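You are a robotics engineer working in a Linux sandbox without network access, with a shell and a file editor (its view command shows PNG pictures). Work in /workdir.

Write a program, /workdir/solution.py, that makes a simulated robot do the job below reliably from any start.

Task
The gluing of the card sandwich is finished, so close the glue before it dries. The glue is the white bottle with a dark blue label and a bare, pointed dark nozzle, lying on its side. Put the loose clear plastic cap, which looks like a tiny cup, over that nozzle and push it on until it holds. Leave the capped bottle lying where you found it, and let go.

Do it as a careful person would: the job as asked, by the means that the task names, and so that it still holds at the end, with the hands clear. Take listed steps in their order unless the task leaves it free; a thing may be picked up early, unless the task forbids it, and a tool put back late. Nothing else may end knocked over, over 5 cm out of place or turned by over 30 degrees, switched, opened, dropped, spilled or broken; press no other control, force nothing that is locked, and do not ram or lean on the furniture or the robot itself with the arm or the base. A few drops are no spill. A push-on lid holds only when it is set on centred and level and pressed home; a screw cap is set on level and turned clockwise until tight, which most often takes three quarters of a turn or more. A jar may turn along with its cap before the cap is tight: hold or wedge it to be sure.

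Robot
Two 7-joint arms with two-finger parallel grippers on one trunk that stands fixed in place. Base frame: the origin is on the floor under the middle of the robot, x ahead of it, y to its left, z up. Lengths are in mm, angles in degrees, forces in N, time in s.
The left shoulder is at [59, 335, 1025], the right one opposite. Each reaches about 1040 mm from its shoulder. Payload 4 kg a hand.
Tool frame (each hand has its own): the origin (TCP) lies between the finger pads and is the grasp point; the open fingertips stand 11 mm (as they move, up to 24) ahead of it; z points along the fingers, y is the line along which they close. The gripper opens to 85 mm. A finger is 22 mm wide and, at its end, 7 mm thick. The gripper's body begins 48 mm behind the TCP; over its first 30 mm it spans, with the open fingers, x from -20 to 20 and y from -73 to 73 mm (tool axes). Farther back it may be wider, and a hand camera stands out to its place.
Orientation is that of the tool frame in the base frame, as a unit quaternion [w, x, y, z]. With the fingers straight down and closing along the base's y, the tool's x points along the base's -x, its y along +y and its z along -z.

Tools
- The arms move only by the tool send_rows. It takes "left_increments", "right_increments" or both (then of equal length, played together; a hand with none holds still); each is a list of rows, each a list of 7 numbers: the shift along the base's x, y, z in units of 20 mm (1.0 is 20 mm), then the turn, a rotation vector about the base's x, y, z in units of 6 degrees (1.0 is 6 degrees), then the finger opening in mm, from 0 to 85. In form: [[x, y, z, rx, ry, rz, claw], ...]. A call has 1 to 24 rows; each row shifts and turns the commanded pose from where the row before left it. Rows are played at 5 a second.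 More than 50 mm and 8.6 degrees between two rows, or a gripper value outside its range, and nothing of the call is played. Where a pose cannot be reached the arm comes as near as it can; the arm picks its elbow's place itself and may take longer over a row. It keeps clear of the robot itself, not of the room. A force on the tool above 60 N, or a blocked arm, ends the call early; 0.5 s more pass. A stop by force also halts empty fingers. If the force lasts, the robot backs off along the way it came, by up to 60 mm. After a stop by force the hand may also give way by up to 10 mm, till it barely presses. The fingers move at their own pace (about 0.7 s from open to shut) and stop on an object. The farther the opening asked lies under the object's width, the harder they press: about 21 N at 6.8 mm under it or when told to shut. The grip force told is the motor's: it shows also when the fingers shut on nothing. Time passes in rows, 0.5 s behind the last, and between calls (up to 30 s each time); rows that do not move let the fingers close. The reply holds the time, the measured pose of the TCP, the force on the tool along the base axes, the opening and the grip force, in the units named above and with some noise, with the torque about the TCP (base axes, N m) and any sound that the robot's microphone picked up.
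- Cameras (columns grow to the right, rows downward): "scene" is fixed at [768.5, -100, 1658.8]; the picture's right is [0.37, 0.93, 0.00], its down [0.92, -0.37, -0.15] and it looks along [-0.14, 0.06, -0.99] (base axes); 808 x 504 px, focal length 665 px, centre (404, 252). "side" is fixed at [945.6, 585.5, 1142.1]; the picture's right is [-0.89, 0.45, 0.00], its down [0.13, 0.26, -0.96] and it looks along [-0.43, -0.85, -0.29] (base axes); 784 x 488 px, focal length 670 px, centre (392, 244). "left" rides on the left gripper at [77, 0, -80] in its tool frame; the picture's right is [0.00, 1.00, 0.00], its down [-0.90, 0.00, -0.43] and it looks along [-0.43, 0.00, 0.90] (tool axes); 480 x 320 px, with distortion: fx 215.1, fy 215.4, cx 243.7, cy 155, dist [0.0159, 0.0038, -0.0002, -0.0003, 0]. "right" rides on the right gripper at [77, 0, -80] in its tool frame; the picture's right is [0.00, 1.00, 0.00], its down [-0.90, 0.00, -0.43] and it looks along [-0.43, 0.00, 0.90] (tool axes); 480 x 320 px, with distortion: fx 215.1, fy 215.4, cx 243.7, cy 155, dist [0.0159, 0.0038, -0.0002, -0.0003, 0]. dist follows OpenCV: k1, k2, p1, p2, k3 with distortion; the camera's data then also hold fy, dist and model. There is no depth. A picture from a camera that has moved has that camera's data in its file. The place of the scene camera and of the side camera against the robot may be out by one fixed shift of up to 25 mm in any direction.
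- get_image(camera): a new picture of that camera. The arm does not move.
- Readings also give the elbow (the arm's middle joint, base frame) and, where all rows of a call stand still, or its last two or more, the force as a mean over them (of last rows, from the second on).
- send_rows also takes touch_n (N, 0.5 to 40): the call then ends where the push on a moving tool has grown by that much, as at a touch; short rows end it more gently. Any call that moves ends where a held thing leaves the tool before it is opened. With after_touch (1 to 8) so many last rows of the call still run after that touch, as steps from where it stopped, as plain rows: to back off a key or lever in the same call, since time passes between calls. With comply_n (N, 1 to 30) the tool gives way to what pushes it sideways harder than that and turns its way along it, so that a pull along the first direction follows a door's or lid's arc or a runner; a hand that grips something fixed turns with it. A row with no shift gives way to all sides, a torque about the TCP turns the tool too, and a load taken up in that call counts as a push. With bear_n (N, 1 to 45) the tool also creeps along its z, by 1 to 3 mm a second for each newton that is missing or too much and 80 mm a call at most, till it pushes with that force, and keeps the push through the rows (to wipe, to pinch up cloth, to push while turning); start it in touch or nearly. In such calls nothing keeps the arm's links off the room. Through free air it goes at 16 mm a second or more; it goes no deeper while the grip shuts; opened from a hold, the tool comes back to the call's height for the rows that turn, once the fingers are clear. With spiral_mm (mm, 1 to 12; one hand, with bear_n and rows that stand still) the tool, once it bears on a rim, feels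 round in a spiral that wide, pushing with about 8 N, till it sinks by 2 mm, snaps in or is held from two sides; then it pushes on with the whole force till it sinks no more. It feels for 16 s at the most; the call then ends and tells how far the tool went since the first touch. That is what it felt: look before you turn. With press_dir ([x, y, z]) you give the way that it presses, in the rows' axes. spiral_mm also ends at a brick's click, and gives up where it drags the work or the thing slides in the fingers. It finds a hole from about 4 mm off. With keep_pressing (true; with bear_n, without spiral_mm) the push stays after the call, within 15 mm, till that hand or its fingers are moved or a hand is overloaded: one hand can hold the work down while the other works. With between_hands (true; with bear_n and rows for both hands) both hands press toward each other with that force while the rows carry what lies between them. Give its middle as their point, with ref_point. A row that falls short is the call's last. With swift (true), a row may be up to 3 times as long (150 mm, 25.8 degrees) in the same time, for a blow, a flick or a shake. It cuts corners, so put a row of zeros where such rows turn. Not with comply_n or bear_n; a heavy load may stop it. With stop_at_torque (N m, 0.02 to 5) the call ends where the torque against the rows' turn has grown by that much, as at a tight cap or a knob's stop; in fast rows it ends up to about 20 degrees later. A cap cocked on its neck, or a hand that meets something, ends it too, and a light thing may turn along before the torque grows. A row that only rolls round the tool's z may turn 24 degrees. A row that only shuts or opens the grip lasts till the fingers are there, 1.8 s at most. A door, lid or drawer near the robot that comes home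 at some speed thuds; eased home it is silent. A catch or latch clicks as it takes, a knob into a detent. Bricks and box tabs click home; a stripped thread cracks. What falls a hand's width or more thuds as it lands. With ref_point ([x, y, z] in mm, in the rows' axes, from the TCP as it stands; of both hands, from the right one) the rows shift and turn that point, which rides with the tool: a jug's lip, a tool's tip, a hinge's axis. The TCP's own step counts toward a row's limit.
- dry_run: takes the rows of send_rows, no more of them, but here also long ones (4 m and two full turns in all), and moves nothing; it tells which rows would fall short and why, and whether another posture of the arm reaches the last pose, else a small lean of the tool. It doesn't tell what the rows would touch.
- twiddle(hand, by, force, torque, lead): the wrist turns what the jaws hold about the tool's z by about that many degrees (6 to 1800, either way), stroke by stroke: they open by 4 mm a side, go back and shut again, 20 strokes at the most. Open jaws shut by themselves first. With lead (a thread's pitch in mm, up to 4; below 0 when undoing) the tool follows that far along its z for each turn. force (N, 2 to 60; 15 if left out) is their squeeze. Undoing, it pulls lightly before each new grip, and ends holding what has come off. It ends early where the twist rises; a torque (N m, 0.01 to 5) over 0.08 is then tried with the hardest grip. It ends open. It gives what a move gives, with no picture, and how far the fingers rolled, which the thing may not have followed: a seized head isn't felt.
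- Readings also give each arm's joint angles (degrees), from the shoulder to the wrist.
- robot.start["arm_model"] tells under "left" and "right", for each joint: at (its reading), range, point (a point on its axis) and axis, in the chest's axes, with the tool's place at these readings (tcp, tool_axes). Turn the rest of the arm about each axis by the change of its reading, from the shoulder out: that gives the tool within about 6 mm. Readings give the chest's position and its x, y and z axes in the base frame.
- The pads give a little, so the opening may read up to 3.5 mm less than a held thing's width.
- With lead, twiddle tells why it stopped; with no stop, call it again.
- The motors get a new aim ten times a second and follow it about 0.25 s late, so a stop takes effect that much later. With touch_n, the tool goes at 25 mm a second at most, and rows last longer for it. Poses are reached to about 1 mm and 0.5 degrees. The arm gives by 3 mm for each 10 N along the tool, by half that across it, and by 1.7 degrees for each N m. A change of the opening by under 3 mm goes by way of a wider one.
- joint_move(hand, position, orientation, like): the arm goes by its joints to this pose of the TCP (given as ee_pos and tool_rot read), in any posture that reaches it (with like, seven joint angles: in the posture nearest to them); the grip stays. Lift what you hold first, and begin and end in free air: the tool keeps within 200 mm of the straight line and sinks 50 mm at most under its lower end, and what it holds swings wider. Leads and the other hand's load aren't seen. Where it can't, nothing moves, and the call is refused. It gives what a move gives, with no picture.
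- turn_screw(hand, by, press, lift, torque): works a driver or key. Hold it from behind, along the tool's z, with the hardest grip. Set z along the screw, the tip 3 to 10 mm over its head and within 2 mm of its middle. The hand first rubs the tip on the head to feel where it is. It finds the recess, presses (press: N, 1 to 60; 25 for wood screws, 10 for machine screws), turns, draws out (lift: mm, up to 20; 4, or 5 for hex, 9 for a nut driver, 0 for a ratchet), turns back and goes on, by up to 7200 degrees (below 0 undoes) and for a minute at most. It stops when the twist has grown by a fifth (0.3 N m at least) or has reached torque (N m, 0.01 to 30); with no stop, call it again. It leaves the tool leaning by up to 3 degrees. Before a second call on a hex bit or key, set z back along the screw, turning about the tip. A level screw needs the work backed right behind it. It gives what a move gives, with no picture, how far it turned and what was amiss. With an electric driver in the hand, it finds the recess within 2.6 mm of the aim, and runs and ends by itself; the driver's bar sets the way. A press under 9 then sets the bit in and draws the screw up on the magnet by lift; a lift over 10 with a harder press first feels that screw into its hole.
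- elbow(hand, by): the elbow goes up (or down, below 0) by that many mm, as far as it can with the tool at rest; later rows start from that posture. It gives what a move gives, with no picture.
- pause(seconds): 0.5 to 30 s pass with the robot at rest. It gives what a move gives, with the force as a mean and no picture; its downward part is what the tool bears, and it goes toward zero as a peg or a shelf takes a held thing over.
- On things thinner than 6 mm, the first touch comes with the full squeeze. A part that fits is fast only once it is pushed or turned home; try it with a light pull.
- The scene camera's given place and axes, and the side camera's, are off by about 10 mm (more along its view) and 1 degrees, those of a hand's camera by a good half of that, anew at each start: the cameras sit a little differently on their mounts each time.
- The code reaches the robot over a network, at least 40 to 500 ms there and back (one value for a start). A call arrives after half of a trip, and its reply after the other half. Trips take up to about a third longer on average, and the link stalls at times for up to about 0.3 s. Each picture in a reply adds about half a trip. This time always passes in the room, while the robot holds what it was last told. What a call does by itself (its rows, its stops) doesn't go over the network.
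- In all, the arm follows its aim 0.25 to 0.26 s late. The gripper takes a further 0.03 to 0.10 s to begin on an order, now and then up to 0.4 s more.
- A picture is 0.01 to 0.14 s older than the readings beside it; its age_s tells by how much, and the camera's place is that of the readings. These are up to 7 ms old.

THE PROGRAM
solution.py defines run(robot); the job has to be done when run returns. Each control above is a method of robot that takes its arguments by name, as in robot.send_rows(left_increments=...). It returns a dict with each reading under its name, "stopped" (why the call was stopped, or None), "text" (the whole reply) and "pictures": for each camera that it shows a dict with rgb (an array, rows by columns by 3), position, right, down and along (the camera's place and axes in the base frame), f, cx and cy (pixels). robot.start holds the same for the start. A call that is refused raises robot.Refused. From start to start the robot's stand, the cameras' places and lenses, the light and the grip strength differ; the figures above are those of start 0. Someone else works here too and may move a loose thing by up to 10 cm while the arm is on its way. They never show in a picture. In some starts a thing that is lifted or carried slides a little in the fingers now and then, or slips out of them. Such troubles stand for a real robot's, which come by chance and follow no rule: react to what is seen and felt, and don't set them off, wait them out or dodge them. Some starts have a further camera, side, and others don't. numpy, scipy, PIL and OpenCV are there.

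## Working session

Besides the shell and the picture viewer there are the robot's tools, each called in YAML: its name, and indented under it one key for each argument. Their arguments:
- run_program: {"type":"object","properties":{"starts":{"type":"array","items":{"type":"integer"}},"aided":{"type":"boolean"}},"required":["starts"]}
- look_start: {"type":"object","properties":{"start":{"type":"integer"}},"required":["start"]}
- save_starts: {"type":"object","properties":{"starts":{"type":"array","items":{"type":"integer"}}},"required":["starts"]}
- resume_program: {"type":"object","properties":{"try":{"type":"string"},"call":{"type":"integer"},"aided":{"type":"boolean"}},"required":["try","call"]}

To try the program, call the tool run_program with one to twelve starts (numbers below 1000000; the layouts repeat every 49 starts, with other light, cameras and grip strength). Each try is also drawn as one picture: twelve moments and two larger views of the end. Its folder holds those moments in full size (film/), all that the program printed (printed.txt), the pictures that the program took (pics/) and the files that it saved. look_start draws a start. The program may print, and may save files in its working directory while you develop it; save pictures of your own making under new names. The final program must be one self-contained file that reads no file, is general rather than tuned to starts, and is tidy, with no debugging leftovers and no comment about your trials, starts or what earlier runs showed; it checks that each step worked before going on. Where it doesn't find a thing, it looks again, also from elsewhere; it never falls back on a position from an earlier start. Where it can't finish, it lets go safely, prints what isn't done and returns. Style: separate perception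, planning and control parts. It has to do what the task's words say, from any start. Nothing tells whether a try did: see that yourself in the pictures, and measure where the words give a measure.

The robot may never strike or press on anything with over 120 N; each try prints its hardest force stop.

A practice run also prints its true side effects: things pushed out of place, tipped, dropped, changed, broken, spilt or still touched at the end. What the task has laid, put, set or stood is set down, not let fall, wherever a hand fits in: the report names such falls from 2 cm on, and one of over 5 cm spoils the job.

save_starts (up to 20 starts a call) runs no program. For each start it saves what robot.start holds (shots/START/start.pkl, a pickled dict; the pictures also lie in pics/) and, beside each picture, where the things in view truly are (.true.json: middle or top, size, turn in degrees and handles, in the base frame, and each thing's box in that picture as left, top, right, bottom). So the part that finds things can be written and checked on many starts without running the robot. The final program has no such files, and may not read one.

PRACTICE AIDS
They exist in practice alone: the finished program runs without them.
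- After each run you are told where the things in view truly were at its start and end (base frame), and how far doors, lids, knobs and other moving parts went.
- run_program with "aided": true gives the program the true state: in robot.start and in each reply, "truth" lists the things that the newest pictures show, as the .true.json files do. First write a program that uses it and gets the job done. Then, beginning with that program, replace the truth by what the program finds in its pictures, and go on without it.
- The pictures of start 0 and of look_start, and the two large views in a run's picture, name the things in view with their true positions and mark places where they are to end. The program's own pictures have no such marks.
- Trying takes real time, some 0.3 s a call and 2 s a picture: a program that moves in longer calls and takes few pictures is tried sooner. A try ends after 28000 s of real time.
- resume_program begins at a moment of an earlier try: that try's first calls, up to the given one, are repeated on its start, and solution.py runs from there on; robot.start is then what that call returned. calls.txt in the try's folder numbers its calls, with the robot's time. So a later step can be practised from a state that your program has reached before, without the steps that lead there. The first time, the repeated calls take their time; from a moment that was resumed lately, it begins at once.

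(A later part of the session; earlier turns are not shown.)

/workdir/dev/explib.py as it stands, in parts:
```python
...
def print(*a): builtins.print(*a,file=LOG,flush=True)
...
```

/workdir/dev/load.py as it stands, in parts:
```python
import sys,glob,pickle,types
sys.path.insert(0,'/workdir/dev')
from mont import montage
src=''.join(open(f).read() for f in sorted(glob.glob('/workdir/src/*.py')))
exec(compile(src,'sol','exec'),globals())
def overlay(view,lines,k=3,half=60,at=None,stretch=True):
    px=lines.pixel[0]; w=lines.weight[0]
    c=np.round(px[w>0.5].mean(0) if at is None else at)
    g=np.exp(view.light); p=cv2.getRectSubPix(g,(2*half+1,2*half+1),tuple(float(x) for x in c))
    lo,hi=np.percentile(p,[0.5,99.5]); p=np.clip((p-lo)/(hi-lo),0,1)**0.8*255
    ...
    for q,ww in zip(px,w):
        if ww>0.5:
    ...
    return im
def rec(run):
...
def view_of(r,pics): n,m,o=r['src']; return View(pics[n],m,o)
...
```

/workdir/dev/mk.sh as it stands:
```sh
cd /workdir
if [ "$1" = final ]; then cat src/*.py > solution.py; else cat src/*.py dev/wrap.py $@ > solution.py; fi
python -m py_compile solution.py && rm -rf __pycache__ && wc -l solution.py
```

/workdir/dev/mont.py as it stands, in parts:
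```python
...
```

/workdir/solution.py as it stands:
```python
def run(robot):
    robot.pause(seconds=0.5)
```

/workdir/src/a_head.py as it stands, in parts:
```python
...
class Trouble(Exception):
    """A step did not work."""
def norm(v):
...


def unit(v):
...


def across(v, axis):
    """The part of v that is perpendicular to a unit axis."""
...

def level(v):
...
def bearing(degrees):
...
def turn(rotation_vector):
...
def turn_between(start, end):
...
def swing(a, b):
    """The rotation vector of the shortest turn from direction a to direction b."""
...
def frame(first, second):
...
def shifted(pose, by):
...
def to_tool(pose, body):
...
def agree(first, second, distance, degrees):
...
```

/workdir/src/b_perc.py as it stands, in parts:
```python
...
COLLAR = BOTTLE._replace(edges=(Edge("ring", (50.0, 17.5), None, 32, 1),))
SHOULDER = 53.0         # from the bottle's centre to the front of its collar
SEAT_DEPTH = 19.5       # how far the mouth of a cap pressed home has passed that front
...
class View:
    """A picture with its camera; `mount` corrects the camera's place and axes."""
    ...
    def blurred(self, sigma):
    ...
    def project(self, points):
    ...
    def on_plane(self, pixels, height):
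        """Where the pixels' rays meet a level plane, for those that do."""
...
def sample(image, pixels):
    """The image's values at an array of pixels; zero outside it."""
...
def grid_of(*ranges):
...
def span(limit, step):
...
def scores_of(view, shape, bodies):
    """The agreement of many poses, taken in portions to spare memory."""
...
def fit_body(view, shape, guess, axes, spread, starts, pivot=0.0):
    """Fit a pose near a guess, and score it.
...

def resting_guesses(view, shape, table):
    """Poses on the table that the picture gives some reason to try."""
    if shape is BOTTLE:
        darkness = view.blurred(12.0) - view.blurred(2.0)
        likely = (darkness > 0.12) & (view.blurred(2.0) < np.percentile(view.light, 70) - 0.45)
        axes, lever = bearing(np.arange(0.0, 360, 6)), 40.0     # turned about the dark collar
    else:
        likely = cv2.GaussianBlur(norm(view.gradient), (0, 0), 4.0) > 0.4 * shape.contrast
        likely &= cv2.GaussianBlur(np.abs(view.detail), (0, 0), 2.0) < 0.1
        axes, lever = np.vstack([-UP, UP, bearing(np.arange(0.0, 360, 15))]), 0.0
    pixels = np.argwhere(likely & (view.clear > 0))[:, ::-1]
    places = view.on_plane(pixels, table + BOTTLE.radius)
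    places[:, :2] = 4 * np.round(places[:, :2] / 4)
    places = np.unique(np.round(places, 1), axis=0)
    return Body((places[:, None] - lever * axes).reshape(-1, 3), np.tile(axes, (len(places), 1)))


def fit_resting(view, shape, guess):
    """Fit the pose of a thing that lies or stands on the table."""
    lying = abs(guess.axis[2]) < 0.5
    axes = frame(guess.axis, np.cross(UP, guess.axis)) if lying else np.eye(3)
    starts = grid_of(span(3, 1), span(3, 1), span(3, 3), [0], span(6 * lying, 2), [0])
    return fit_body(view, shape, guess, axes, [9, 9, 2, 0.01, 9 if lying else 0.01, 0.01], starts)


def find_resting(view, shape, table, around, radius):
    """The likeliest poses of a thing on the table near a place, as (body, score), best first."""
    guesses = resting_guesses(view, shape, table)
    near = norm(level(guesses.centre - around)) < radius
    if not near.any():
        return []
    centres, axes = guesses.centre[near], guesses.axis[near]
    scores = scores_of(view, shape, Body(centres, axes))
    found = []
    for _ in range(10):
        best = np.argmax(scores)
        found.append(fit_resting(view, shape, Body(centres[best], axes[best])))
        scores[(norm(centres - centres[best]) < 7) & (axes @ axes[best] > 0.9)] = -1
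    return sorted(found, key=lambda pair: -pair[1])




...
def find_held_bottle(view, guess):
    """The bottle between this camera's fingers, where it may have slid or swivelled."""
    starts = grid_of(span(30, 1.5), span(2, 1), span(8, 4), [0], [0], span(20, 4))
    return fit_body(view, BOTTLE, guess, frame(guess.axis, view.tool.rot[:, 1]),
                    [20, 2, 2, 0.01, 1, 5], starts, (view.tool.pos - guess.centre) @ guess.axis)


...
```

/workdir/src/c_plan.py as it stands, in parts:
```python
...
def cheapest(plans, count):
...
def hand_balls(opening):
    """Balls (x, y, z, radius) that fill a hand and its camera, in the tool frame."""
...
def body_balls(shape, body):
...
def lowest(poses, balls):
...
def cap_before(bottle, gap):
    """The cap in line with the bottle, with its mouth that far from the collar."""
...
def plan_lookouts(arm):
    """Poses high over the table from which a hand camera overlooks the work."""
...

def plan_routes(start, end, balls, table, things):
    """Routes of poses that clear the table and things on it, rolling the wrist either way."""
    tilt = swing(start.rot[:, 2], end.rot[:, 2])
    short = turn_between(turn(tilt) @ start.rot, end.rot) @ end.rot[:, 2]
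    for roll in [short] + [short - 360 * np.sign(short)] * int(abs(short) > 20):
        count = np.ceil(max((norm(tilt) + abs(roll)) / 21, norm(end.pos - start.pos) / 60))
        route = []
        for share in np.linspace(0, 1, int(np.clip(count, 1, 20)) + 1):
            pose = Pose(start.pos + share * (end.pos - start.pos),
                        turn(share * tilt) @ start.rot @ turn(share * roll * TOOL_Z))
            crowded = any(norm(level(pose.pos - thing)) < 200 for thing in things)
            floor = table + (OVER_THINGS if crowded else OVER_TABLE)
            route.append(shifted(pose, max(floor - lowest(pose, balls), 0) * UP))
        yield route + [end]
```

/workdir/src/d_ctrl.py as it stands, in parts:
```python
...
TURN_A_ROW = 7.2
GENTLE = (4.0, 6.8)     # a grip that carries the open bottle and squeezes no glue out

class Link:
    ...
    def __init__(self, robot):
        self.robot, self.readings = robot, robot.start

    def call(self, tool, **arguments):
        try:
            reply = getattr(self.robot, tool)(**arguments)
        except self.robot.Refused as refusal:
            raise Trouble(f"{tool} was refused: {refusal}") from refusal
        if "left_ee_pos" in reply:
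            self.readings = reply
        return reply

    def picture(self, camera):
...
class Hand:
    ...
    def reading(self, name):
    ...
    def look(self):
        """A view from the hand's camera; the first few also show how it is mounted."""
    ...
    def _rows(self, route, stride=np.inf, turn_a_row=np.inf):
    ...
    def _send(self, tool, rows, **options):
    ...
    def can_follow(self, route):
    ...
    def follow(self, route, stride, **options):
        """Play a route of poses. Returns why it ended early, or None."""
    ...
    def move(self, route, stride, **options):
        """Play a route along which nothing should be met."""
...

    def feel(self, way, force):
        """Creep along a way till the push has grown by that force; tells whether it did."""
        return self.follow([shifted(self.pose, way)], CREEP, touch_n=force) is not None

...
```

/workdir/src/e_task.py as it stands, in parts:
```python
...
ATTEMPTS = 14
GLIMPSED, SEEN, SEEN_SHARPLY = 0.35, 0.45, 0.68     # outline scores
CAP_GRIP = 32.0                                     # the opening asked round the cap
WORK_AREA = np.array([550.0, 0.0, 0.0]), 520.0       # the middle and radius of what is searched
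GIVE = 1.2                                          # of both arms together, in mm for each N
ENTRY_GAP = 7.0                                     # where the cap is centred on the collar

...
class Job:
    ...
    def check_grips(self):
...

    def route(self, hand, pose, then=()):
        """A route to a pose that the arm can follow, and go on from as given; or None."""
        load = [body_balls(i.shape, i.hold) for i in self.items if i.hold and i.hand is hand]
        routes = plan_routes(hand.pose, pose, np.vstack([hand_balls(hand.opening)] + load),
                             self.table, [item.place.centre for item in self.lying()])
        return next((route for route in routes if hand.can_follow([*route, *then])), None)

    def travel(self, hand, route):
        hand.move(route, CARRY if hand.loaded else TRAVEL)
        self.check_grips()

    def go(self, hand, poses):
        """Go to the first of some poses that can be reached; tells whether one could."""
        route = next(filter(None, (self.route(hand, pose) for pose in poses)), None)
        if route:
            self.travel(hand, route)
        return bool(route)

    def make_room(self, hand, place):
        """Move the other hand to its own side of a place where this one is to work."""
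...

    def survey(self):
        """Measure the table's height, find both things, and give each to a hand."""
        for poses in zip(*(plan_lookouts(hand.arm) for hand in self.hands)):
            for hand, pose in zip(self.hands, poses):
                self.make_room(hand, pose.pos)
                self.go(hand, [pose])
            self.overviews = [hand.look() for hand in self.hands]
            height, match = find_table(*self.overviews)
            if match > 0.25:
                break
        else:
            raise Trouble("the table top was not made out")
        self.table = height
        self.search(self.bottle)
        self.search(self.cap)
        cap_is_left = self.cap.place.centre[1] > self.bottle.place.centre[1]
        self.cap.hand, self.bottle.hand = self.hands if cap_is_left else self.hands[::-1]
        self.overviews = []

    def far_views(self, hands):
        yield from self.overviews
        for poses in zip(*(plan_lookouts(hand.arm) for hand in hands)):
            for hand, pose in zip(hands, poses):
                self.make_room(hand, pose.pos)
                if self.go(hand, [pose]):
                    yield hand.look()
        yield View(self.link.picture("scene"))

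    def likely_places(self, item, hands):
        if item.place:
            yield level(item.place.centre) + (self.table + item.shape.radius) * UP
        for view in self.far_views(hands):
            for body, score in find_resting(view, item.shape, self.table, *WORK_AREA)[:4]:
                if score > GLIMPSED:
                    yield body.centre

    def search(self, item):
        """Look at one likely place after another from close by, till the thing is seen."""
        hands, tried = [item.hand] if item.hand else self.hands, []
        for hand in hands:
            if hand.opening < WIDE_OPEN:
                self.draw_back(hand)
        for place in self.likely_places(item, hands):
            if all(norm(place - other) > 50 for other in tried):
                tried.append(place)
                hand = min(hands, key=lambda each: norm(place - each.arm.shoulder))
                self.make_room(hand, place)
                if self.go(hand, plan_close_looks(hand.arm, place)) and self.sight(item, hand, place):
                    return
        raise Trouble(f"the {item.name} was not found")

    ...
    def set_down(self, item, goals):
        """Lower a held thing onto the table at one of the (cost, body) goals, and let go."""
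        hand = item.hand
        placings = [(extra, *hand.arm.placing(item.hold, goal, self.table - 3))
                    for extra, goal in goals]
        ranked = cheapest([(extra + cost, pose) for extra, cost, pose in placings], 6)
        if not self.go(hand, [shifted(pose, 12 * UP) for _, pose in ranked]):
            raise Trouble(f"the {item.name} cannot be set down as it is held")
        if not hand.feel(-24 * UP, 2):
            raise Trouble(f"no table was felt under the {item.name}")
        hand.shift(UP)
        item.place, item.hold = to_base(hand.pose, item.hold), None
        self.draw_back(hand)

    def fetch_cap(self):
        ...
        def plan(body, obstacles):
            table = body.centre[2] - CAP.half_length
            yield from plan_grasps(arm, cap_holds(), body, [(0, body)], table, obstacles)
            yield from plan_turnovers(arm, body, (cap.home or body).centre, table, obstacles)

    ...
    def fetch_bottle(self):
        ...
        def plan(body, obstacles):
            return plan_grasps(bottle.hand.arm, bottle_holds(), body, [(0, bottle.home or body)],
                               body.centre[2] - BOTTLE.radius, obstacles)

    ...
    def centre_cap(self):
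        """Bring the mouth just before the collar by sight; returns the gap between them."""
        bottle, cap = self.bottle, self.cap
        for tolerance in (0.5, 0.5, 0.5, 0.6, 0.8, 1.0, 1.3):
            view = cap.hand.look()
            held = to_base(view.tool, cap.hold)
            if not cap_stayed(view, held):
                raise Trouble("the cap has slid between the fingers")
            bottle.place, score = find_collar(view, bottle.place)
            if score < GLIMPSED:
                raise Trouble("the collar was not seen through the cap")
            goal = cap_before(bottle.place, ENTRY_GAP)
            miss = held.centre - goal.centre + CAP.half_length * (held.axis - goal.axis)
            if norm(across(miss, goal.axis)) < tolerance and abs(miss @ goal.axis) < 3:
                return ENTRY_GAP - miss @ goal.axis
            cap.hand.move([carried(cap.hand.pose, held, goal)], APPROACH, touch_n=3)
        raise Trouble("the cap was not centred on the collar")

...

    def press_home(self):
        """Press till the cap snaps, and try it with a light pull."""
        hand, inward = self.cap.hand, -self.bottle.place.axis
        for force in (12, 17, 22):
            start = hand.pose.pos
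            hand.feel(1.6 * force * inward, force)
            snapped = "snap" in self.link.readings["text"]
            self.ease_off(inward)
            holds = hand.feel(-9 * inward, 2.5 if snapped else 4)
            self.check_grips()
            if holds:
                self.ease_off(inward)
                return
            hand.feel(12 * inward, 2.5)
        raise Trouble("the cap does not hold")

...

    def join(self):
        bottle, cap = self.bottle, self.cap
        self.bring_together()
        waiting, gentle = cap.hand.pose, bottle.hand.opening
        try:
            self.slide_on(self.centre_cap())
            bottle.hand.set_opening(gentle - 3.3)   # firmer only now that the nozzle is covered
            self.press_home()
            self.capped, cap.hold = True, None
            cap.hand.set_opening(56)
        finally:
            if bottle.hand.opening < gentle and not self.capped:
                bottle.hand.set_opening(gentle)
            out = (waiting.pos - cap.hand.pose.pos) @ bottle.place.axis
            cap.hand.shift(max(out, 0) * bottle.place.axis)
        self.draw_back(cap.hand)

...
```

View /workdir/v/m.png

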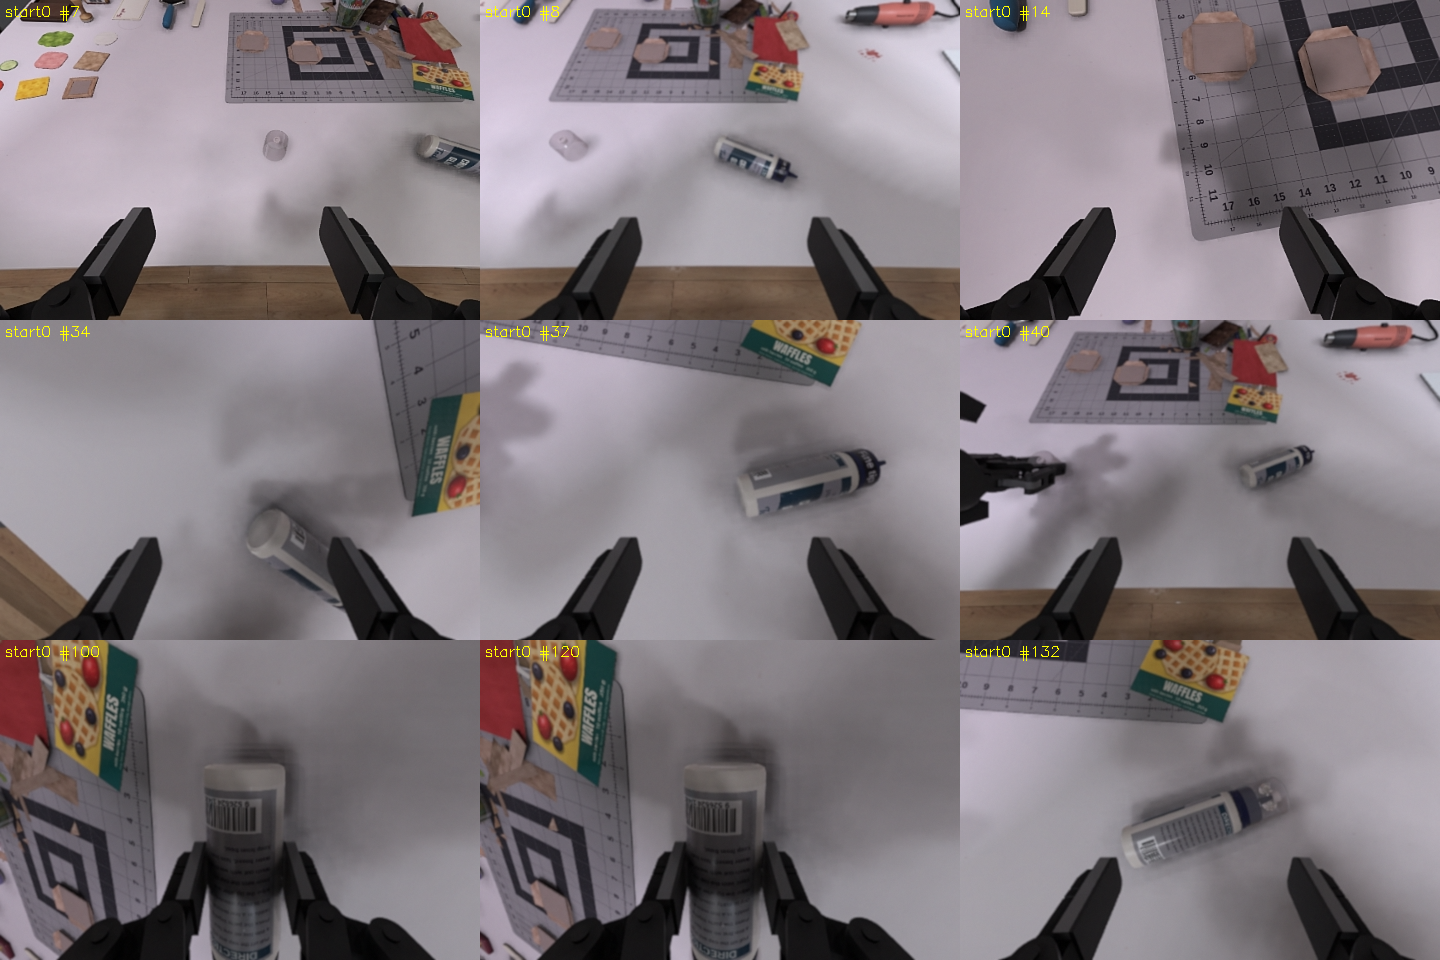

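```bash
cd /workdir && cat > dev/ed.py <<'EOF'
import glob
def rep(old,new,count=1):
    for f in sorted(glob.glob('/workdir/src/*.py')):
        s=open(f).read()
        if old in s:
            assert s.count(old)==count,(old,s.count(old))
            open(f,'w').write(s.replace(old,new)); return
    raise SystemExit('NOT FOUND: '+old)
def between(a,b,new):
    for f in sorted(glob.glob('/workdir/src/*.py')):
        s=open(f).read()
        if a in s:
            i=s.index(a); j=s.index(b,i+1) if b else len(s)
            open(f,'w').write(s[:i]+new+s[j:]); return
    raise SystemExit('NOT FOUND: '+a)
EOF
PYTHONPATH=dev python - <<'EOF'
from ed import *
between('def resting_guesses','def find_resting','''def resting_guesses(view, shape, table):
    """Poses on the table that the picture gives some reason to try."""
    if shape is BOTTLE:         # a dark patch may be the top of the collar
        darkness = view.blurred(12.0) - view.blurred(2.0)
        likely = (darkness > 0.08) & (view.blurred(2.0) < np.percentile(view.light, 70) - 0.35)
        axes, ahead, above = bearing(np.arange(0.0, 360, 6)), 40.0, 14.0
    else:                       # faint detail may be the middle of the cap
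        likely = cv2.GaussianBlur(norm(view.gradient), (0, 0), 4.0) > 0.4 * shape.contrast
        likely &= cv2.GaussianBlur(np.abs(view.detail), (0, 0), 2.0) < 0.1
        axes, ahead, above = np.vstack([-UP, UP, bearing(np.arange(0.0, 360, 15))]), 0.0, 0.0
    pixels = np.argwhere(likely & (view.clear > 0))[:, ::-1]
    places = view.on_plane(pixels, table + REST_HEIGHT + above) - above * UP
    places[:, :2] = 4 * np.round(places[:, :2] / 4)
    places = np.unique(np.round(places, 1), axis=0)
    return Body((places[:, None] - ahead * axes).reshape(-1, 3), np.tile(axes, (len(places), 1)))


def clutter(view, shape, body):
    """How much of the picture round a thing has edges that could match by chance: 0 to 1."""
    sight = frame(unit(body.centre - view.eye), view.axes[:, 0])
    ring = bearing(np.arange(0.0, 360, 3))[:, :2] @ sight[:, 1:].T
    pixels = view.project(body.centre + (shape.half_length + 13) * ring)
    energy = np.sum(sample(view.gradient, pixels) ** 2, axis=-1)
    return np.average(energy / (energy + (2 * shape.contrast) ** 2),
                      weights=sample(view.clear, pixels) + 1e-6)


def fit_resting(view, shape, guess):
    """Fit the pose of a thing that lies or stands on the table."""
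    lying = abs(guess.axis[2]) < 0.5
    axes = frame(guess.axis, np.cross(UP, guess.axis)) if lying else np.eye(3)
    starts = grid_of(span(3, 1), span(3, 1), span(3, 3), [0], span(6 * lying, 2), [0])
    spread = [9, 9, 1, 0.01, 9 if lying else 0.01, 0.01]
    body, score = fit_body(view, shape, guess, axes, spread, starts)
    return body, score - 0.4 * clutter(view, shape, body)


''')
rep("SHOULDER = 53.0 ","REST_HEIGHT = 19.5      # of the centre of either thing over the table\nSHOULDER = 53.0 ")
rep("(self.table + item.shape.radius) * UP","(self.table + REST_HEIGHT) * UP")
rep("body.centre[2] - CAP.half_length","body.centre[2] - REST_HEIGHT")
rep("body.centre[2] - BOTTLE.radius","body.centre[2] - REST_HEIGHT")
EOF
cat > dev/t_rest.py <<'EOF'
from load import *
import time
def fmt(v): return '('+' '.join(f'{x:4.1f}' for x in v)+')'
only=[a for a in sys.argv[1:] if a in('cap','bottle')]
for run in [a for a in sys.argv[1:] if 'start' in a]:
    R,P=rec(run.split('/')[-1])
    for r in R:
        if r['fn']!='find_resting' or (only and r['args'][0] not in only): continue
        v=view_of(r,P); sh=CAP if r['args'][0]=='cap' else BOTTLE
        T=r['truth'][sh.name]; c=np.array(T['centre'])
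        t=time.time(); F=find_resting(v,sh,*r['args'][1:]); t=time.time()-t
        def ok(b): 
            if norm(b.centre-c)>10: return False
            if T.get('tilt',0)<20: return b.axis[2]<-.9
            if T['tilt']>160: return b.axis[2]>.9
            return abs(b.axis[2])<.3
        good=[f for f in F if ok(f[0])]; bad=[f for f in F if not ok(f[0]) or not agree(f[0],good[0][0],10,25)]
        g=good[0][1] if good else 0; b=bad[0][1] if bad else 0
        if 'all' in sys.argv or g<0.5 or b>g-0.08:
            print(run[-9:],r['src'][0],sh.name,f'd{norm(v.eye-c):.0f} {t:.1f}s',(f'{g:.2f} {fmt(good[0][0].centre-c)}' if good else 'MISSED'),f'bad {b:.2f}@{norm(bad[0][0].centre-c):.0f}' if bad else '')
EOF
python dev/t_rest.py 009_start0 all
```

```text
09_start0 7 bottle d509 4.2s MISSED bad 0.30@33
09_start0 8 bottle d356 3.5s 0.64 ( 0.7  0.8 -0.7) bad 0.31@81
09_start0 11 bottle d198 1.1s 0.58 ( 1.4 -0.4  0.1) bad 0.26@85
09_start0 7 cap d370 6.8s MISSED bad 0.52@3
09_start0 14 cap d261 2.2s MISSED bad 0.44@139
09_start0 18 cap d71 1.8s MISSED bad 0.29@121
09_start0 22 cap d178 2.2s MISSED bad 0.49@9
09_start0 25 cap d196 1.2s 0.82 ( 0.1  1.1 -0.2) bad 0.55@2
09_start0 28 cap d168 1.1s 0.80 ( 0.3  1.0  0.4) bad 0.47@3
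09_start0 34 bottle d216 0.7s 0.05 ( 1.9  7.5 -1.4) bad 0.24@22
09_start0 37 bottle d217 0.6s 0.53 ( 0.9 -0.7 -1.1) bad 0.19@16
09_start0 40 bottle d393 3.6s 0.46 ( 4.1 -1.4 -1.3) bad 0.18@605
09_start0 43 bottle d324 2.4s 0.51 ( 2.2 -0.9 -1.4) bad 0.34@269
09_start0 47 bottle d264 1.5s MISSED bad 0.25@209
09_start0 53 bottle d300 1.5s MISSED bad 0.26@276
09_start0 56 bottle d295 1.8s 0.61 ( 2.1 -0.4 -1.5) bad 0.25@85
09_start0 59 bottle d196 0.8s 0.62 ( 1.0 -0.7 -0.7) bad 0.22@125
09_start0 62 bottle d163 0.9s 0.54 (-0.6 -0.8 -1.5) bad 0.15@17
09_start0 82 bottle d202 0.7s 0.69 ( 1.5 -0.8 -0.5) bad 0.39@80
09_start0 87 bottle d166 0.8s 0.65 ( 1.2 -0.5 -0.7) bad 0.40@11
09_start0 132 bottle d199 0.8s 0.57 ( 0.7 -1.0 -0.7) bad 0.22@125
```

```bash
cd /workdir && PYTHONPATH=dev python - <<'EOF'
from ed import *
between('def clutter','def fit_resting','''def clutter(view, shape, centres):
    """What to take off the scores at places with edges all round, which may match by chance."""
    sight = unit(centres - view.eye)[:, None]
    ring = unit(across(bearing(np.arange(0.0, 360, 9)) @ view.axes.T, sight))
    pixels = view.project(centres[:, None] + (shape.half_length + 13) * ring)
    energy, shown = np.sum(sample(view.gradient, pixels) ** 2, -1), sample(view.clear, pixels)
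    busy = shown * energy / (energy + (2 * shape.contrast) ** 2)
    return 0.4 * busy.sum(axis=1) / (shown.sum(axis=1) + 1e-6)


''')
rep("score - 0.4 * clutter(view, shape, body)","score - clutter(view, shape, body.centre[None])[0]")
between('''    scores = scores_of(view, shape, Body(centres, axes))''','    return sorted(found','''    places, which = np.unique(centres, axis=0, return_inverse=True)
    scores = scores_of(view, shape, Body(centres, axes))
    if shape is CAP:
        scores -= clutter(view, shape, places)[which.ravel()]
    found = []
    for _ in range(14):
        best = np.argmax(scores)
        found.append(fit_resting(view, shape, Body(centres[best], axes[best])))
        scores[(norm(centres - centres[best]) < 10) & (axes @ axes[best] > 0.6)] = -1
''')
between('def plan_routes',None,'''def wrist_turns(start, end, keep_level):
    """Ways from one attitude to another, as (degrees in all, outer turn, inner turn).

    At a share s of the way the attitude is turn(s * outer) @ start @ turn(s * inner).
    """
    def either_way(degrees):
        return [degrees] + [degrees - 360 * np.sign(degrees)] * int(abs(degrees) > 20)

    if keep_level:
        tilt = swing(UP @ end, UP @ start)
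        for yaw in either_way(turn_between(start @ turn(tilt), end) @ UP):
            yield norm(tilt) + abs(yaw), yaw * UP, tilt
    tilt = swing(start[:, 2], end[:, 2])
    for roll in either_way(turn_between(turn(tilt) @ start, end) @ end[:, 2]):
        yield norm(tilt) + abs(roll), tilt, roll * TOOL_Z


def plan_routes(start, end, balls, table, things, keep_level):
    """Routes of poses that clear the table and the things on it."""
    for degrees, outer, inner in wrist_turns(start.rot, end.rot, keep_level):
        count = np.ceil(max(degrees / 21, norm(end.pos - start.pos) / 60))
        route = []
        for share in np.linspace(0, 1, int(np.clip(count, 1, 20)) + 1):
            pose = Pose(start.pos + share * (end.pos - start.pos),
                        turn(share * outer) @ start.rot @ turn(share * inner))
            crowded = any(norm(level(pose.pos - thing)) < 200 for thing in things)
            floor = table + (OVER_THINGS if crowded else OVER_TABLE)
            route.append(shifted(pose, max(floor - lowest(pose, balls), 0) * UP))
        yield route + [end]
''')
between('    def route(self','    def go(self','''    def route(self, hand, pose, then=()):
        """A route to a pose that the arm can follow, and go on from as given; or None."""
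        load = [item for item in self.items if item.hold and item.hand is hand]
        balls = np.vstack([hand_balls(hand.opening)] + [body_balls(i.shape, i.hold) for i in load])
        things = [item.place.centre for item in self.lying()]
        routes = plan_routes(hand.pose, pose, balls, self.table, things, self.bottle in load)
        return next((route for route in routes if hand.can_follow([*route, *then])), None)

    def travel(self, hand, route):
        try:
            hand.move(route, CARRY if hand.loaded else TRAVEL)
        finally:
            self.check_grips()

''')
between('    def far_views','    def search','''    def far_views(self, hands):
        """Sets of views of the whole work area, each from somewhere else."""
        yield self.overviews
        for poses in zip(*(plan_lookouts(hand.arm) for hand in hands)):
            yield self.look_from(hands, poses)
        yield [View(self.link.picture("scene"))]

    def likely_places(self, item, hands):
        if item.place:
            yield level(item.place.centre) + (self.table + REST_HEIGHT) * UP
        for views in self.far_views(hands):
            found = [(-score, body.centre) for view in views
                     for body, score in find_resting(view, item.shape, self.table, *WORK_AREA)]
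            yield from (place for cost, place in cheapest(found, 6) if -cost > GLIMPSED)

''')
rep('''            for hand, pose in zip(self.hands, poses):
                self.make_room(hand, pose.pos)
                self.go(hand, [pose])
            self.overviews = [hand.look() for hand in self.hands]
''','''            self.overviews = self.look_from(self.hands, poses)
''')
rep('''    def survey(self):''','''    def look_from(self, hands, poses):
        for hand, pose in zip(hands, poses):
            self.make_room(hand, pose.pos)
            self.go(hand, [pose])
        return [hand.look() for hand in hands]

    def survey(self):''')
rep("GLIMPSED, SEEN, SEEN_SHARPLY = 0.35, 0.45, 0.68 ","GLIMPSED, SEEN, SEEN_SHARPLY = 0.33, 0.42, 0.68 ")
rep("GIVE = 1.2                                          # of both arms together, in mm for each N\n","")
between('    def press_home','    def join','''    def press_home(self):
        """Press harder and harder till the cap snaps on, and try it with a pull."""
        hand, inward = self.cap.hand, -self.bottle.place.axis
        for force in (13, 18, 24):
            hand.feel((10 + 2.5 * force) * inward, force, APPROACH)
            self.check_grips()
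            if self.link.heard_snap:
                break
        if not hand.feel(-25 * inward, 3 if self.link.heard_snap else 8):
            raise Trouble("the cap does not hold")

''')
rep('''        waiting, gentle = cap.hand.pose, bottle.hand.opening
''','''        waiting, gentle = cap.hand.pose, bottle.hand.opening
        self.link.heard_snap = False
''')
rep('''        self.robot, self.readings = robot, robot.start
''','''        self.robot, self.readings = robot, robot.start
        self.heard_snap = False
''')
rep('''            self.readings = reply
''','''            self.readings = reply
        self.heard_snap |= "snap" in str(reply.get("heard"))
''')
between('    def feel',None,'''    def feel(self, way, force, stride=CREEP):
        """Go along a way till the push has grown by that force; tells whether it did."""
        stride = max(stride, norm(way) / 22.5)      # in one call, as the force counts from there
        return self.follow([shifted(self.pose, way)], stride, touch_n=force) is not None

    def set_opening(self, opening):
        if opening != self.opening:
            self.opening = float(opening)
            self._send("send_rows", self._rows([]) * 3)

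    def grip_gently(self, width):
        """Close on a thing of that width till the grip force is a gentle one."""
        opening = width - 1.7
        for _ in range(7):
            self.set_opening(opening)
            force = self.reading("grip_force")
            self.link.call("pause", seconds=0.5)
            force = (force + self.reading("grip_force")) / 2
            if GENTLE[0] <= force <= GENTLE[1]:
                return
            opening += np.clip((force - np.mean(GENTLE)) / 6, -0.5, 0.8)
''')
rep("GENTLE = (4.0, 6.8) ","GENTLE = (4.8, 6.6) ")
rep("shifted(pose, 12 * UP) for _, pose","shifted(pose, 14 * UP) for _, pose")
rep("hand.feel(-24 * UP, 2)","hand.feel(-30 * UP, 2)")
rep('''            goal = cap_before(bottle.place, ENTRY_GAP)
''','''            bottle.hold = to_tool(bottle.hand.pose, bottle.place)
            goal = cap_before(bottle.place, ENTRY_GAP)
''')
rep("[20, 2, 2, 0.01, 1, 5], starts","[20, 0.3, 0.5, 0.01, 0.3, 2], starts")
rep("span(30, 1.5), span(2, 1), span(8, 4)","span(30, 1.5), span(1, 1), span(8, 4)")
EOF
sh dev/mk.sh
cat > dev/lg.py <<'EOF'
import sys,re,glob
pat=sys.argv[1]
for run in sys.argv[2:]:
    print('==',run)
    for l in open(f'/workdir/runs/{run.split("/")[-1]}/log.txt'):
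        if re.search(pat,l):
            l=re.sub(r'; the commanded pose.*?one|stopped in row |\(\w+ hand\): |\(1 is at the shoulder\)| by as much as was asked|the force on the tool |find_| \d+\.\ds| #\d+|hand would fall short','',l)
            if 'j' not in pat[-1:]: l=re.sub(r' j\[.*?\]','',l)
            print(l.replace('.0 ',' ').replace('.0)',')').strip()[:170])
EOF
```

```text
1293 solution.py
```

run_program:
  starts: [1,2,3,5,7,8]
  aided: true

```text
start 1: the program ran to its end; ended at 173 s after 77 calls; force stops 0; side effects: none; picture: runs/011_start1/film.png
truly, at the start (base frame, mm): glue bottle middle [741.0, -213.0, 779.0], turned 155.0 degrees; clear glue cap middle [770.0, 100.0, 779.0], turned -90.0 degrees
truly, at the end (base frame, mm): glue bottle middle [739.0, -214.0, 780.0], turned 156.0 degrees; clear glue cap middle [717.0, -263.0, 781.0], turned 156.0 degrees; printed box card middle [943.0, -270.0, 762.0], turned -108.0 degrees; pale paper offcut middle [982.0, -312.0, 760.0], its own corners [[982.0, -293.0, 760.0], [973.0, -324.0, 760.0], [983.0, -329.0, 760.0], [989.0, -302.0, 760.0]], 100% lying open; kraft paper offcut middle [994.0, -276.0, 762.0], its own corners [[985.0, -267.0, 762.0], [987.0, -275.0, 762.0], [1002.0, -289.0, 762.0], [1002.0, -271.0, 762.0]], 100% lying open; white paper sliver middle [994.0, -290.0, 762.0], its own corners [[987.0, -285.0, 763.0], [984.0, -288.0, 763.0], [1002.0, -295.0, 762.0], [1003.0, -291.0, 762.0]], 100% lying open; kraft paper offcut middle [990.0, -310.0, 760.0], its own corners [[984.0, -292.0, 760.0], [979.0, -325.0, 760.0], [998.0, -329.0, 760.0], [1001.0, -294.0, 760.0]], 100% lying open; paper triangle middle [1003.0, -134.0, 762.0], its own corners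 [[995.0, -130.0, 762.0], [999.0, -147.0, 762.0], [999.0, -147.0, 762.0], [1014.0, -125.0, 762.0]], 100% lying open; inner tile bottom flap middle [1002.0, 8.0, 763.0], turned to 12.1 degrees (shut 180.0, open 0.0); dyed paper strip middle [1039.0, -206.0, 765.0], its own corners [[1006.0, -226.0, 767.0], [1016.0, -241.0, 769.0], [1073.0, -186.0, 762.0], [1073.0, -186.0, 762.0]], 100% lying open
truly, parts that move: inner tile bottom flap turns from 180 (shut) to 0 (open) degrees: 12.1 at the start, 12.1 to 12.1 on the way, 12.1 at the end; inner tile right flap turns from 180 (shut) to 0 (open) degrees: 28.1 at the start, 28.1 to 28.1 on the way, 28.1 at the end; outer tile bottom flap turns from 180 (shut) to 0 (open) degrees: 10.1 at the start, 10.1 to 10.1 on the way, 10.1 at the end; inner tile left flap turns from 180 (shut) to 0 (open) degrees: 16.1 at the start, 16.1 to 16.1 on the way, 16.1 at the end; outer tile right flap turns from 180 (shut) to 0 (open) degrees: 14.1 at the start, 14.1 to 14.1 on the way, 14.1 at the end; outer tile left flap turns from 180 (shut) to 0 (open) degrees: 9.1 at the start, 9.1 to 9.1 on the way, 9.1 at the end; outer tile top flap turns from 180 (shut) to 0 (open) degrees: 30.1 at the start, 30.1 to 30.1 on the way, 30.1 at the end; inner tile top flap turns from 180 (shut) to 0 (open) degrees: 34.1 at the start, 34.1 to 34.1 on the way, 34.1 at the end
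Done: the glue is closed and lies where it was found.

start 2: the program ran to its end; ended at 137 s after 68 calls; force stops 0; side effects: none; picture: runs/011_start2/film.png
truly, at the start (base frame, mm): glue bottle middle [791.0, -113.0, 779.0], turned 155.0 degrees; clear glue cap middle [820.0, 200.0, 779.0], turned -90.0 degrees
truly, at the end (base frame, mm): glue bottle middle [796.0, -117.0, 780.0], turned 155.0 degrees; clear glue cap middle [774.0, -165.0, 781.0], turned 155.0 degrees; printed box card middle [993.0, -170.0, 762.0], turned -108.0 degrees; pale paper offcut middle [1032.0, -212.0, 760.0], its own corners [[1032.0, -193.0, 760.0], [1023.0, -224.0, 760.0], [1033.0, -229.0, 760.0], [1039.0, -202.0, 760.0]], 100% lying open; kraft paper offcut middle [1044.0, -176.0, 762.0], its own corners [[1035.0, -167.0, 762.0], [1037.0, -175.0, 762.0], [1052.0, -189.0, 762.0], [1052.0, -171.0, 762.0]], 100% lying open; white paper sliver middle [1044.0, -190.0, 762.0], its own corners [[1037.0, -185.0, 763.0], [1034.0, -188.0, 763.0], [1052.0, -195.0, 762.0], [1053.0, -191.0, 762.0]], 100% lying open; kraft paper offcut middle [1040.0, -210.0, 760.0], its own corners [[1034.0, -192.0, 760.0], [1029.0, -225.0, 760.0], [1048.0, -229.0, 760.0], [1051.0, -194.0, 760.0]], 100% lying open; paper triangle middle [1053.0, -34.0, 762.0], its own corners [[1045.0, -30.0, 762.0], [1049.0, -47.0, 762.0], [1049.0, -47.0, 762.0], [1064.0, -26.0, 762.0]], 100% lying open; dyed paper strip middle [1089.0, -106.0, 765.0], its own corners [[1056.0, -126.0, 767.0], [1066.0, -141.0, 769.0], [1123.0, -86.0, 762.0], [1123.0, -86.0, 762.0]], 100% lying open
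truly, parts that move: inner tile bottom flap turns from 180 (shut) to 0 (open) degrees: 12.1 at the start, 12.1 to 12.1 on the way, 12.1 at the end; inner tile right flap turns from 180 (shut) to 0 (open) degrees: 28.1 at the start, 28.1 to 28.1 on the way, 28.1 at the end; inner tile left flap turns from 180 (shut) to 0 (open) degrees: 16.1 at the start, 16.1 to 16.1 on the way, 16.1 at the end; outer tile bottom flap turns from 180 (shut) to 0 (open) degrees: 10.1 at the start, 10.1 to 10.1 on the way, 10.1 at the end; outer tile right flap turns from 180 (shut) to 0 (open) degrees: 14.1 at the start, 14.1 to 14.1 on the way, 14.1 at the end; inner tile top flap turns from 180 (shut) to 0 (open) degrees: 34.1 at the start, 34.1 to 34.1 on the way, 34.1 at the end
Done: the glue is closed and lies where it was found.

start 3: the program ran to its end; ended at 167 s after 106 calls; force stops 0; side effects: none; picture: runs/011_start3/film.png
truly, at the start (base frame, mm): glue bottle middle [841.0, -163.0, 779.0], turned 155.0 degrees; clear glue cap middle [870.0, 150.0, 779.0], turned -90.0 degrees
truly, at the end (base frame, mm): glue bottle middle [794.0, -248.0, 780.0], turned 155.0 degrees; clear glue cap middle [772.0, -296.0, 781.0], turned 155.0 degrees; printed box card middle [1043.0, -220.0, 762.0], turned -108.0 degrees; pale paper offcut middle [1082.0, -262.0, 760.0], its own corners [[1082.0, -243.0, 760.0], [1073.0, -274.0, 760.0], [1083.0, -279.0, 760.0], [1089.0, -252.0, 760.0]], 100% lying open; kraft paper offcut middle [1090.0, -260.0, 760.0], its own corners [[1084.0, -242.0, 760.0], [1079.0, -275.0, 760.0], [1098.0, -279.0, 760.0], [1101.0, -244.0, 760.0]], 100% lying open
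truly, parts that move: inner tile bottom flap turns from 180 (shut) to 0 (open) degrees: 12.1 at the start, 12.1 to 12.1 on the way, 12.1 at the end; inner tile right flap turns from 180 (shut) to 0 (open) degrees: 28.1 at the start, 28.1 to 28.1 on the way, 28.1 at the end; outer tile bottom flap turns from 180 (shut) to 0 (open) degrees: 10.1 at the start, 10.1 to 10.1 on the way, 10.1 at the end; inner tile left flap turns from 180 (shut) to 0 (open) degrees: 16.1 at the start, 16.1 to 16.1 on the way, 16.1 at the end; outer tile right flap turns from 180 (shut) to 0 (open) degrees: 14.1 at the start, 14.1 to 14.1 on the way, 14.1 at the end; outer tile left flap turns from 180 (shut) to 0 (open) degrees: 9.1 at the start, 9.1 to 9.1 on the way, 9.1 at the end; inner tile top flap turns from 180 (shut) to 0 (open) degrees: 34.1 at the start, 34.1 to 34.1 on the way, 34.1 at the end; outer tile top flap turns from 180 (shut) to 0 (open) degrees: 30.1 at the start, 30.1 to 30.1 on the way, 30.1 at the end
Done: the glue is closed and lies where it was found.

start 5: the program ran to its end; ended at 138 s after 72 calls; force stops 0; side effects: none; picture: runs/011_start5/film.png
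truly, at the start (base frame, mm): glue bottle middle [791.0, -163.0, 779.0], turned 155.0 degrees; clear glue cap middle [820.0, 150.0, 779.0], turned -90.0 degrees
truly, at the end (base frame, mm): glue bottle middle [792.0, -165.0, 780.0], turned 156.0 degrees; clear glue cap middle [770.0, -213.0, 781.0], turned 156.0 degrees; printed box card middle [993.0, -220.0, 762.0], turned -108.0 degrees; pale paper offcut middle [1032.0, -262.0, 760.0], its own corners [[1032.0, -243.0, 760.0], [1023.0, -274.0, 760.0], [1033.0, -279.0, 760.0], [1039.0, -252.0, 760.0]], 100% lying open; kraft paper offcut middle [1044.0, -226.0, 762.0], its own corners [[1035.0, -217.0, 762.0], [1037.0, -225.0, 762.0], [1052.0, -239.0, 762.0], [1052.0, -221.0, 762.0]], 100% lying open; white paper sliver middle [1044.0, -240.0, 762.0], its own corners [[1037.0, -235.0, 763.0], [1034.0, -238.0, 763.0], [1052.0, -245.0, 762.0], [1053.0, -241.0, 762.0]], 100% lying open; kraft paper offcut middle [1040.0, -260.0, 760.0], its own corners [[1034.0, -242.0, 760.0], [1029.0, -275.0, 760.0], [1048.0, -279.0, 760.0], [1051.0, -244.0, 760.0]], 100% lying open; paper triangle middle [1053.0, -84.0, 762.0], its own corners [[1045.0, -80.0, 762.0], [1049.0, -97.0, 762.0], [1049.0, -97.0, 762.0], [1064.0, -76.0, 762.0]], 100% lying open; dyed paper strip middle [1089.0, -156.0, 765.0], its own corners [[1056.0, -176.0, 767.0], [1066.0, -191.0, 769.0], [1123.0, -136.0, 762.0], [1123.0, -136.0, 762.0]], 100% lying open
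truly, parts that move: inner tile bottom flap turns from 180 (shut) to 0 (open) degrees: 12.1 at the start, 12.1 to 12.1 on the way, 12.1 at the end; inner tile right flap turns from 180 (shut) to 0 (open) degrees: 28.1 at the start, 28.1 to 28.1 on the way, 28.1 at the end; inner tile left flap turns from 180 (shut) to 0 (open) degrees: 16.1 at the start, 16.1 to 16.1 on the way, 16.1 at the end; outer tile bottom flap turns from 180 (shut) to 0 (open) degrees: 10.1 at the start, 10.1 to 10.1 on the way, 10.1 at the end; outer tile right flap turns from 180 (shut) to 0 (open) degrees: 14.1 at the start, 14.1 to 14.1 on the way, 14.1 at the end; inner tile top flap turns from 180 (shut) to 0 (open) degrees: 34.1 at the start, 34.1 to 34.1 on the way, 34.1 at the end
Done: the glue is closed and lies where it was found.

start 7: the program ran to its end; ended at 184 s after 97 calls; force stops 0; side effects: none; picture: runs/011_start7/film.png
truly, at the start (base frame, mm): glue bottle middle [741.0, -213.0, 779.0], turned 155.0 degrees; clear glue cap middle [770.0, 100.0, 779.0], turned -90.0 degrees
truly, at the end (base frame, mm): glue bottle middle [740.0, -213.0, 780.0], turned 155.0 degrees; clear glue cap middle [718.0, -261.0, 781.0], turned 155.0 degrees; printed box card middle [943.0, -270.0, 762.0], turned -108.0 degrees; pale paper offcut middle [982.0, -312.0, 760.0], its own corners [[982.0, -293.0, 760.0], [973.0, -324.0, 760.0], [983.0, -329.0, 760.0], [989.0, -302.0, 760.0]], 100% lying open; kraft paper offcut middle [994.0, -276.0, 762.0], its own corners [[985.0, -267.0, 762.0], [987.0, -275.0, 762.0], [1002.0, -289.0, 762.0], [1002.0, -271.0, 762.0]], 100% lying open; white paper sliver middle [994.0, -290.0, 762.0], its own corners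 [[987.0, -285.0, 763.0], [984.0, -288.0, 763.0], [1002.0, -295.0, 762.0], [1003.0, -291.0, 762.0]], 100% lying open; kraft paper offcut middle [990.0, -310.0, 760.0], its own corners [[984.0, -292.0, 760.0], [979.0, -325.0, 760.0], [998.0, -329.0, 760.0], [1001.0, -294.0, 760.0]], 100% lying open; paper triangle middle [1003.0, -134.0, 762.0], its own corners [[995.0, -130.0, 762.0], [999.0, -147.0, 762.0], [999.0, -147.0, 762.0], [1014.0, -125.0, 762.0]], 100% lying open; inner tile bottom flap middle [1002.0, 8.0, 763.0], turned to 12.1 degrees (shut 180.0, open 0.0); dyed paper strip middle [1039.0, -206.0, 765.0], its own corners [[1006.0, -226.0, 767.0], [1016.0, -241.0, 769.0], [1073.0, -186.0, 762.0], [1073.0, -186.0, 762.0]], 100% lying open
truly, parts that move: inner tile bottom flap turns from 180 (shut) to 0 (open) degrees: 12.1 at the start, 12.1 to 12.1 on the way, 12.1 at the end; inner tile right flap turns from 180 (shut) to 0 (open) degrees: 28.1 at the start, 28.1 to 28.1 on the way, 28.1 at the end; outer tile bottom flap turns from 180 (shut) to 0 (open) degrees: 10.1 at the start, 10.1 to 10.1 on the way, 10.1 at the end; inner tile left flap turns from 180 (shut) to 0 (open) degrees: 16.1 at the start, 16.1 to 16.1 on the way, 16.1 at the end; outer tile right flap turns from 180 (shut) to 0 (open) degrees: 14.1 at the start, 14.1 to 14.1 on the way, 14.1 at the end
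Trouble: the right hand was stopped: stopped in row 2 (right hand): the held thing left the tool; the commanded pose is now the measured one.
Trouble: the bottle is not between the fingers.
Done: the glue is closed and lies where it was found.

start 8: the program ran to its end; ended at 222 s after 138 calls; force stops 0; side effects: none; picture: runs/011_start8/film.png
truly, at the start (base frame, mm): glue bottle middle [791.0, -113.0, 779.0], turned 155.0 degrees; clear glue cap middle [820.0, 200.0, 779.0], turned -90.0 degrees
truly, at the end (base frame, mm): glue bottle middle [794.0, -116.0, 780.0], turned 156.0 degrees; clear glue cap middle [772.0, -165.0, 781.0], turned 157.0 degrees; printed box card middle [993.0, -170.0, 762.0], turned -108.0 degrees; pale paper offcut middle [1032.0, -212.0, 760.0], its own corners [[1032.0, -193.0, 760.0], [1023.0, -224.0, 760.0], [1033.0, -229.0, 760.0], [1039.0, -202.0, 760.0]], 100% lying open; kraft paper offcut middle [1044.0, -176.0, 762.0], its own corners [[1035.0, -167.0, 762.0], [1037.0, -175.0, 762.0], [1052.0, -189.0, 762.0], [1052.0, -171.0, 762.0]], 100% lying open; white paper sliver middle [1044.0, -190.0, 762.0], its own corners [[1037.0, -185.0, 763.0], [1034.0, -188.0, 763.0], [1052.0, -195.0, 762.0], [1053.0, -191.0, 762.0]], 100% lying open; kraft paper offcut middle [1040.0, -210.0, 760.0], its own corners [[1034.0, -192.0, 760.0], [1029.0, -225.0, 760.0], [1048.0, -229.0, 760.0], [1051.0, -194.0, 760.0]], 100% lying open; paper triangle middle [1053.0, -34.0, 762.0], its own corners [[1045.0, -30.0, 762.0], [1049.0, -47.0, 762.0], [1049.0, -47.0, 762.0], [1064.0, -26.0, 762.0]], 100% lying open; dyed paper strip middle [1089.0, -106.0, 765.0], its own corners [[1056.0, -126.0, 767.0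], [1066.0, -141.0, 769.0], [1123.0, -86.0, 762.0], [1123.0, -86.0, 762.0]], 100% lying open
truly, parts that move: inner tile bottom flap turns from 180 (shut) to 0 (open) degrees: 12.1 at the start, 12.1 to 12.1 on the way, 12.1 at the end; inner tile right flap turns from 180 (shut) to 0 (open) degrees: 28.1 at the start, 28.1 to 28.1 on the way, 28.1 at the end; inner tile left flap turns from 180 (shut) to 0 (open) degrees: 16.1 at the start, 16.1 to 16.1 on the way, 16.1 at the end; outer tile bottom flap turns from 180 (shut) to 0 (open) degrees: 10.1 at the start, 10.1 to 10.1 on the way, 10.1 at the end; outer tile right flap turns from 180 (shut) to 0 (open) degrees: 14.1 at the start, 14.1 to 14.1 on the way, 14.1 at the end; inner tile top flap turns from 180 (shut) to 0 (open) degrees: 34.1 at the start, 34.1 to 34.1 on the way, 34.1 at the end
Trouble: the bottle is not between the fingers.
Trouble: the bottle is not between the fingers.
Done: the glue is closed and lies where it was found.
```

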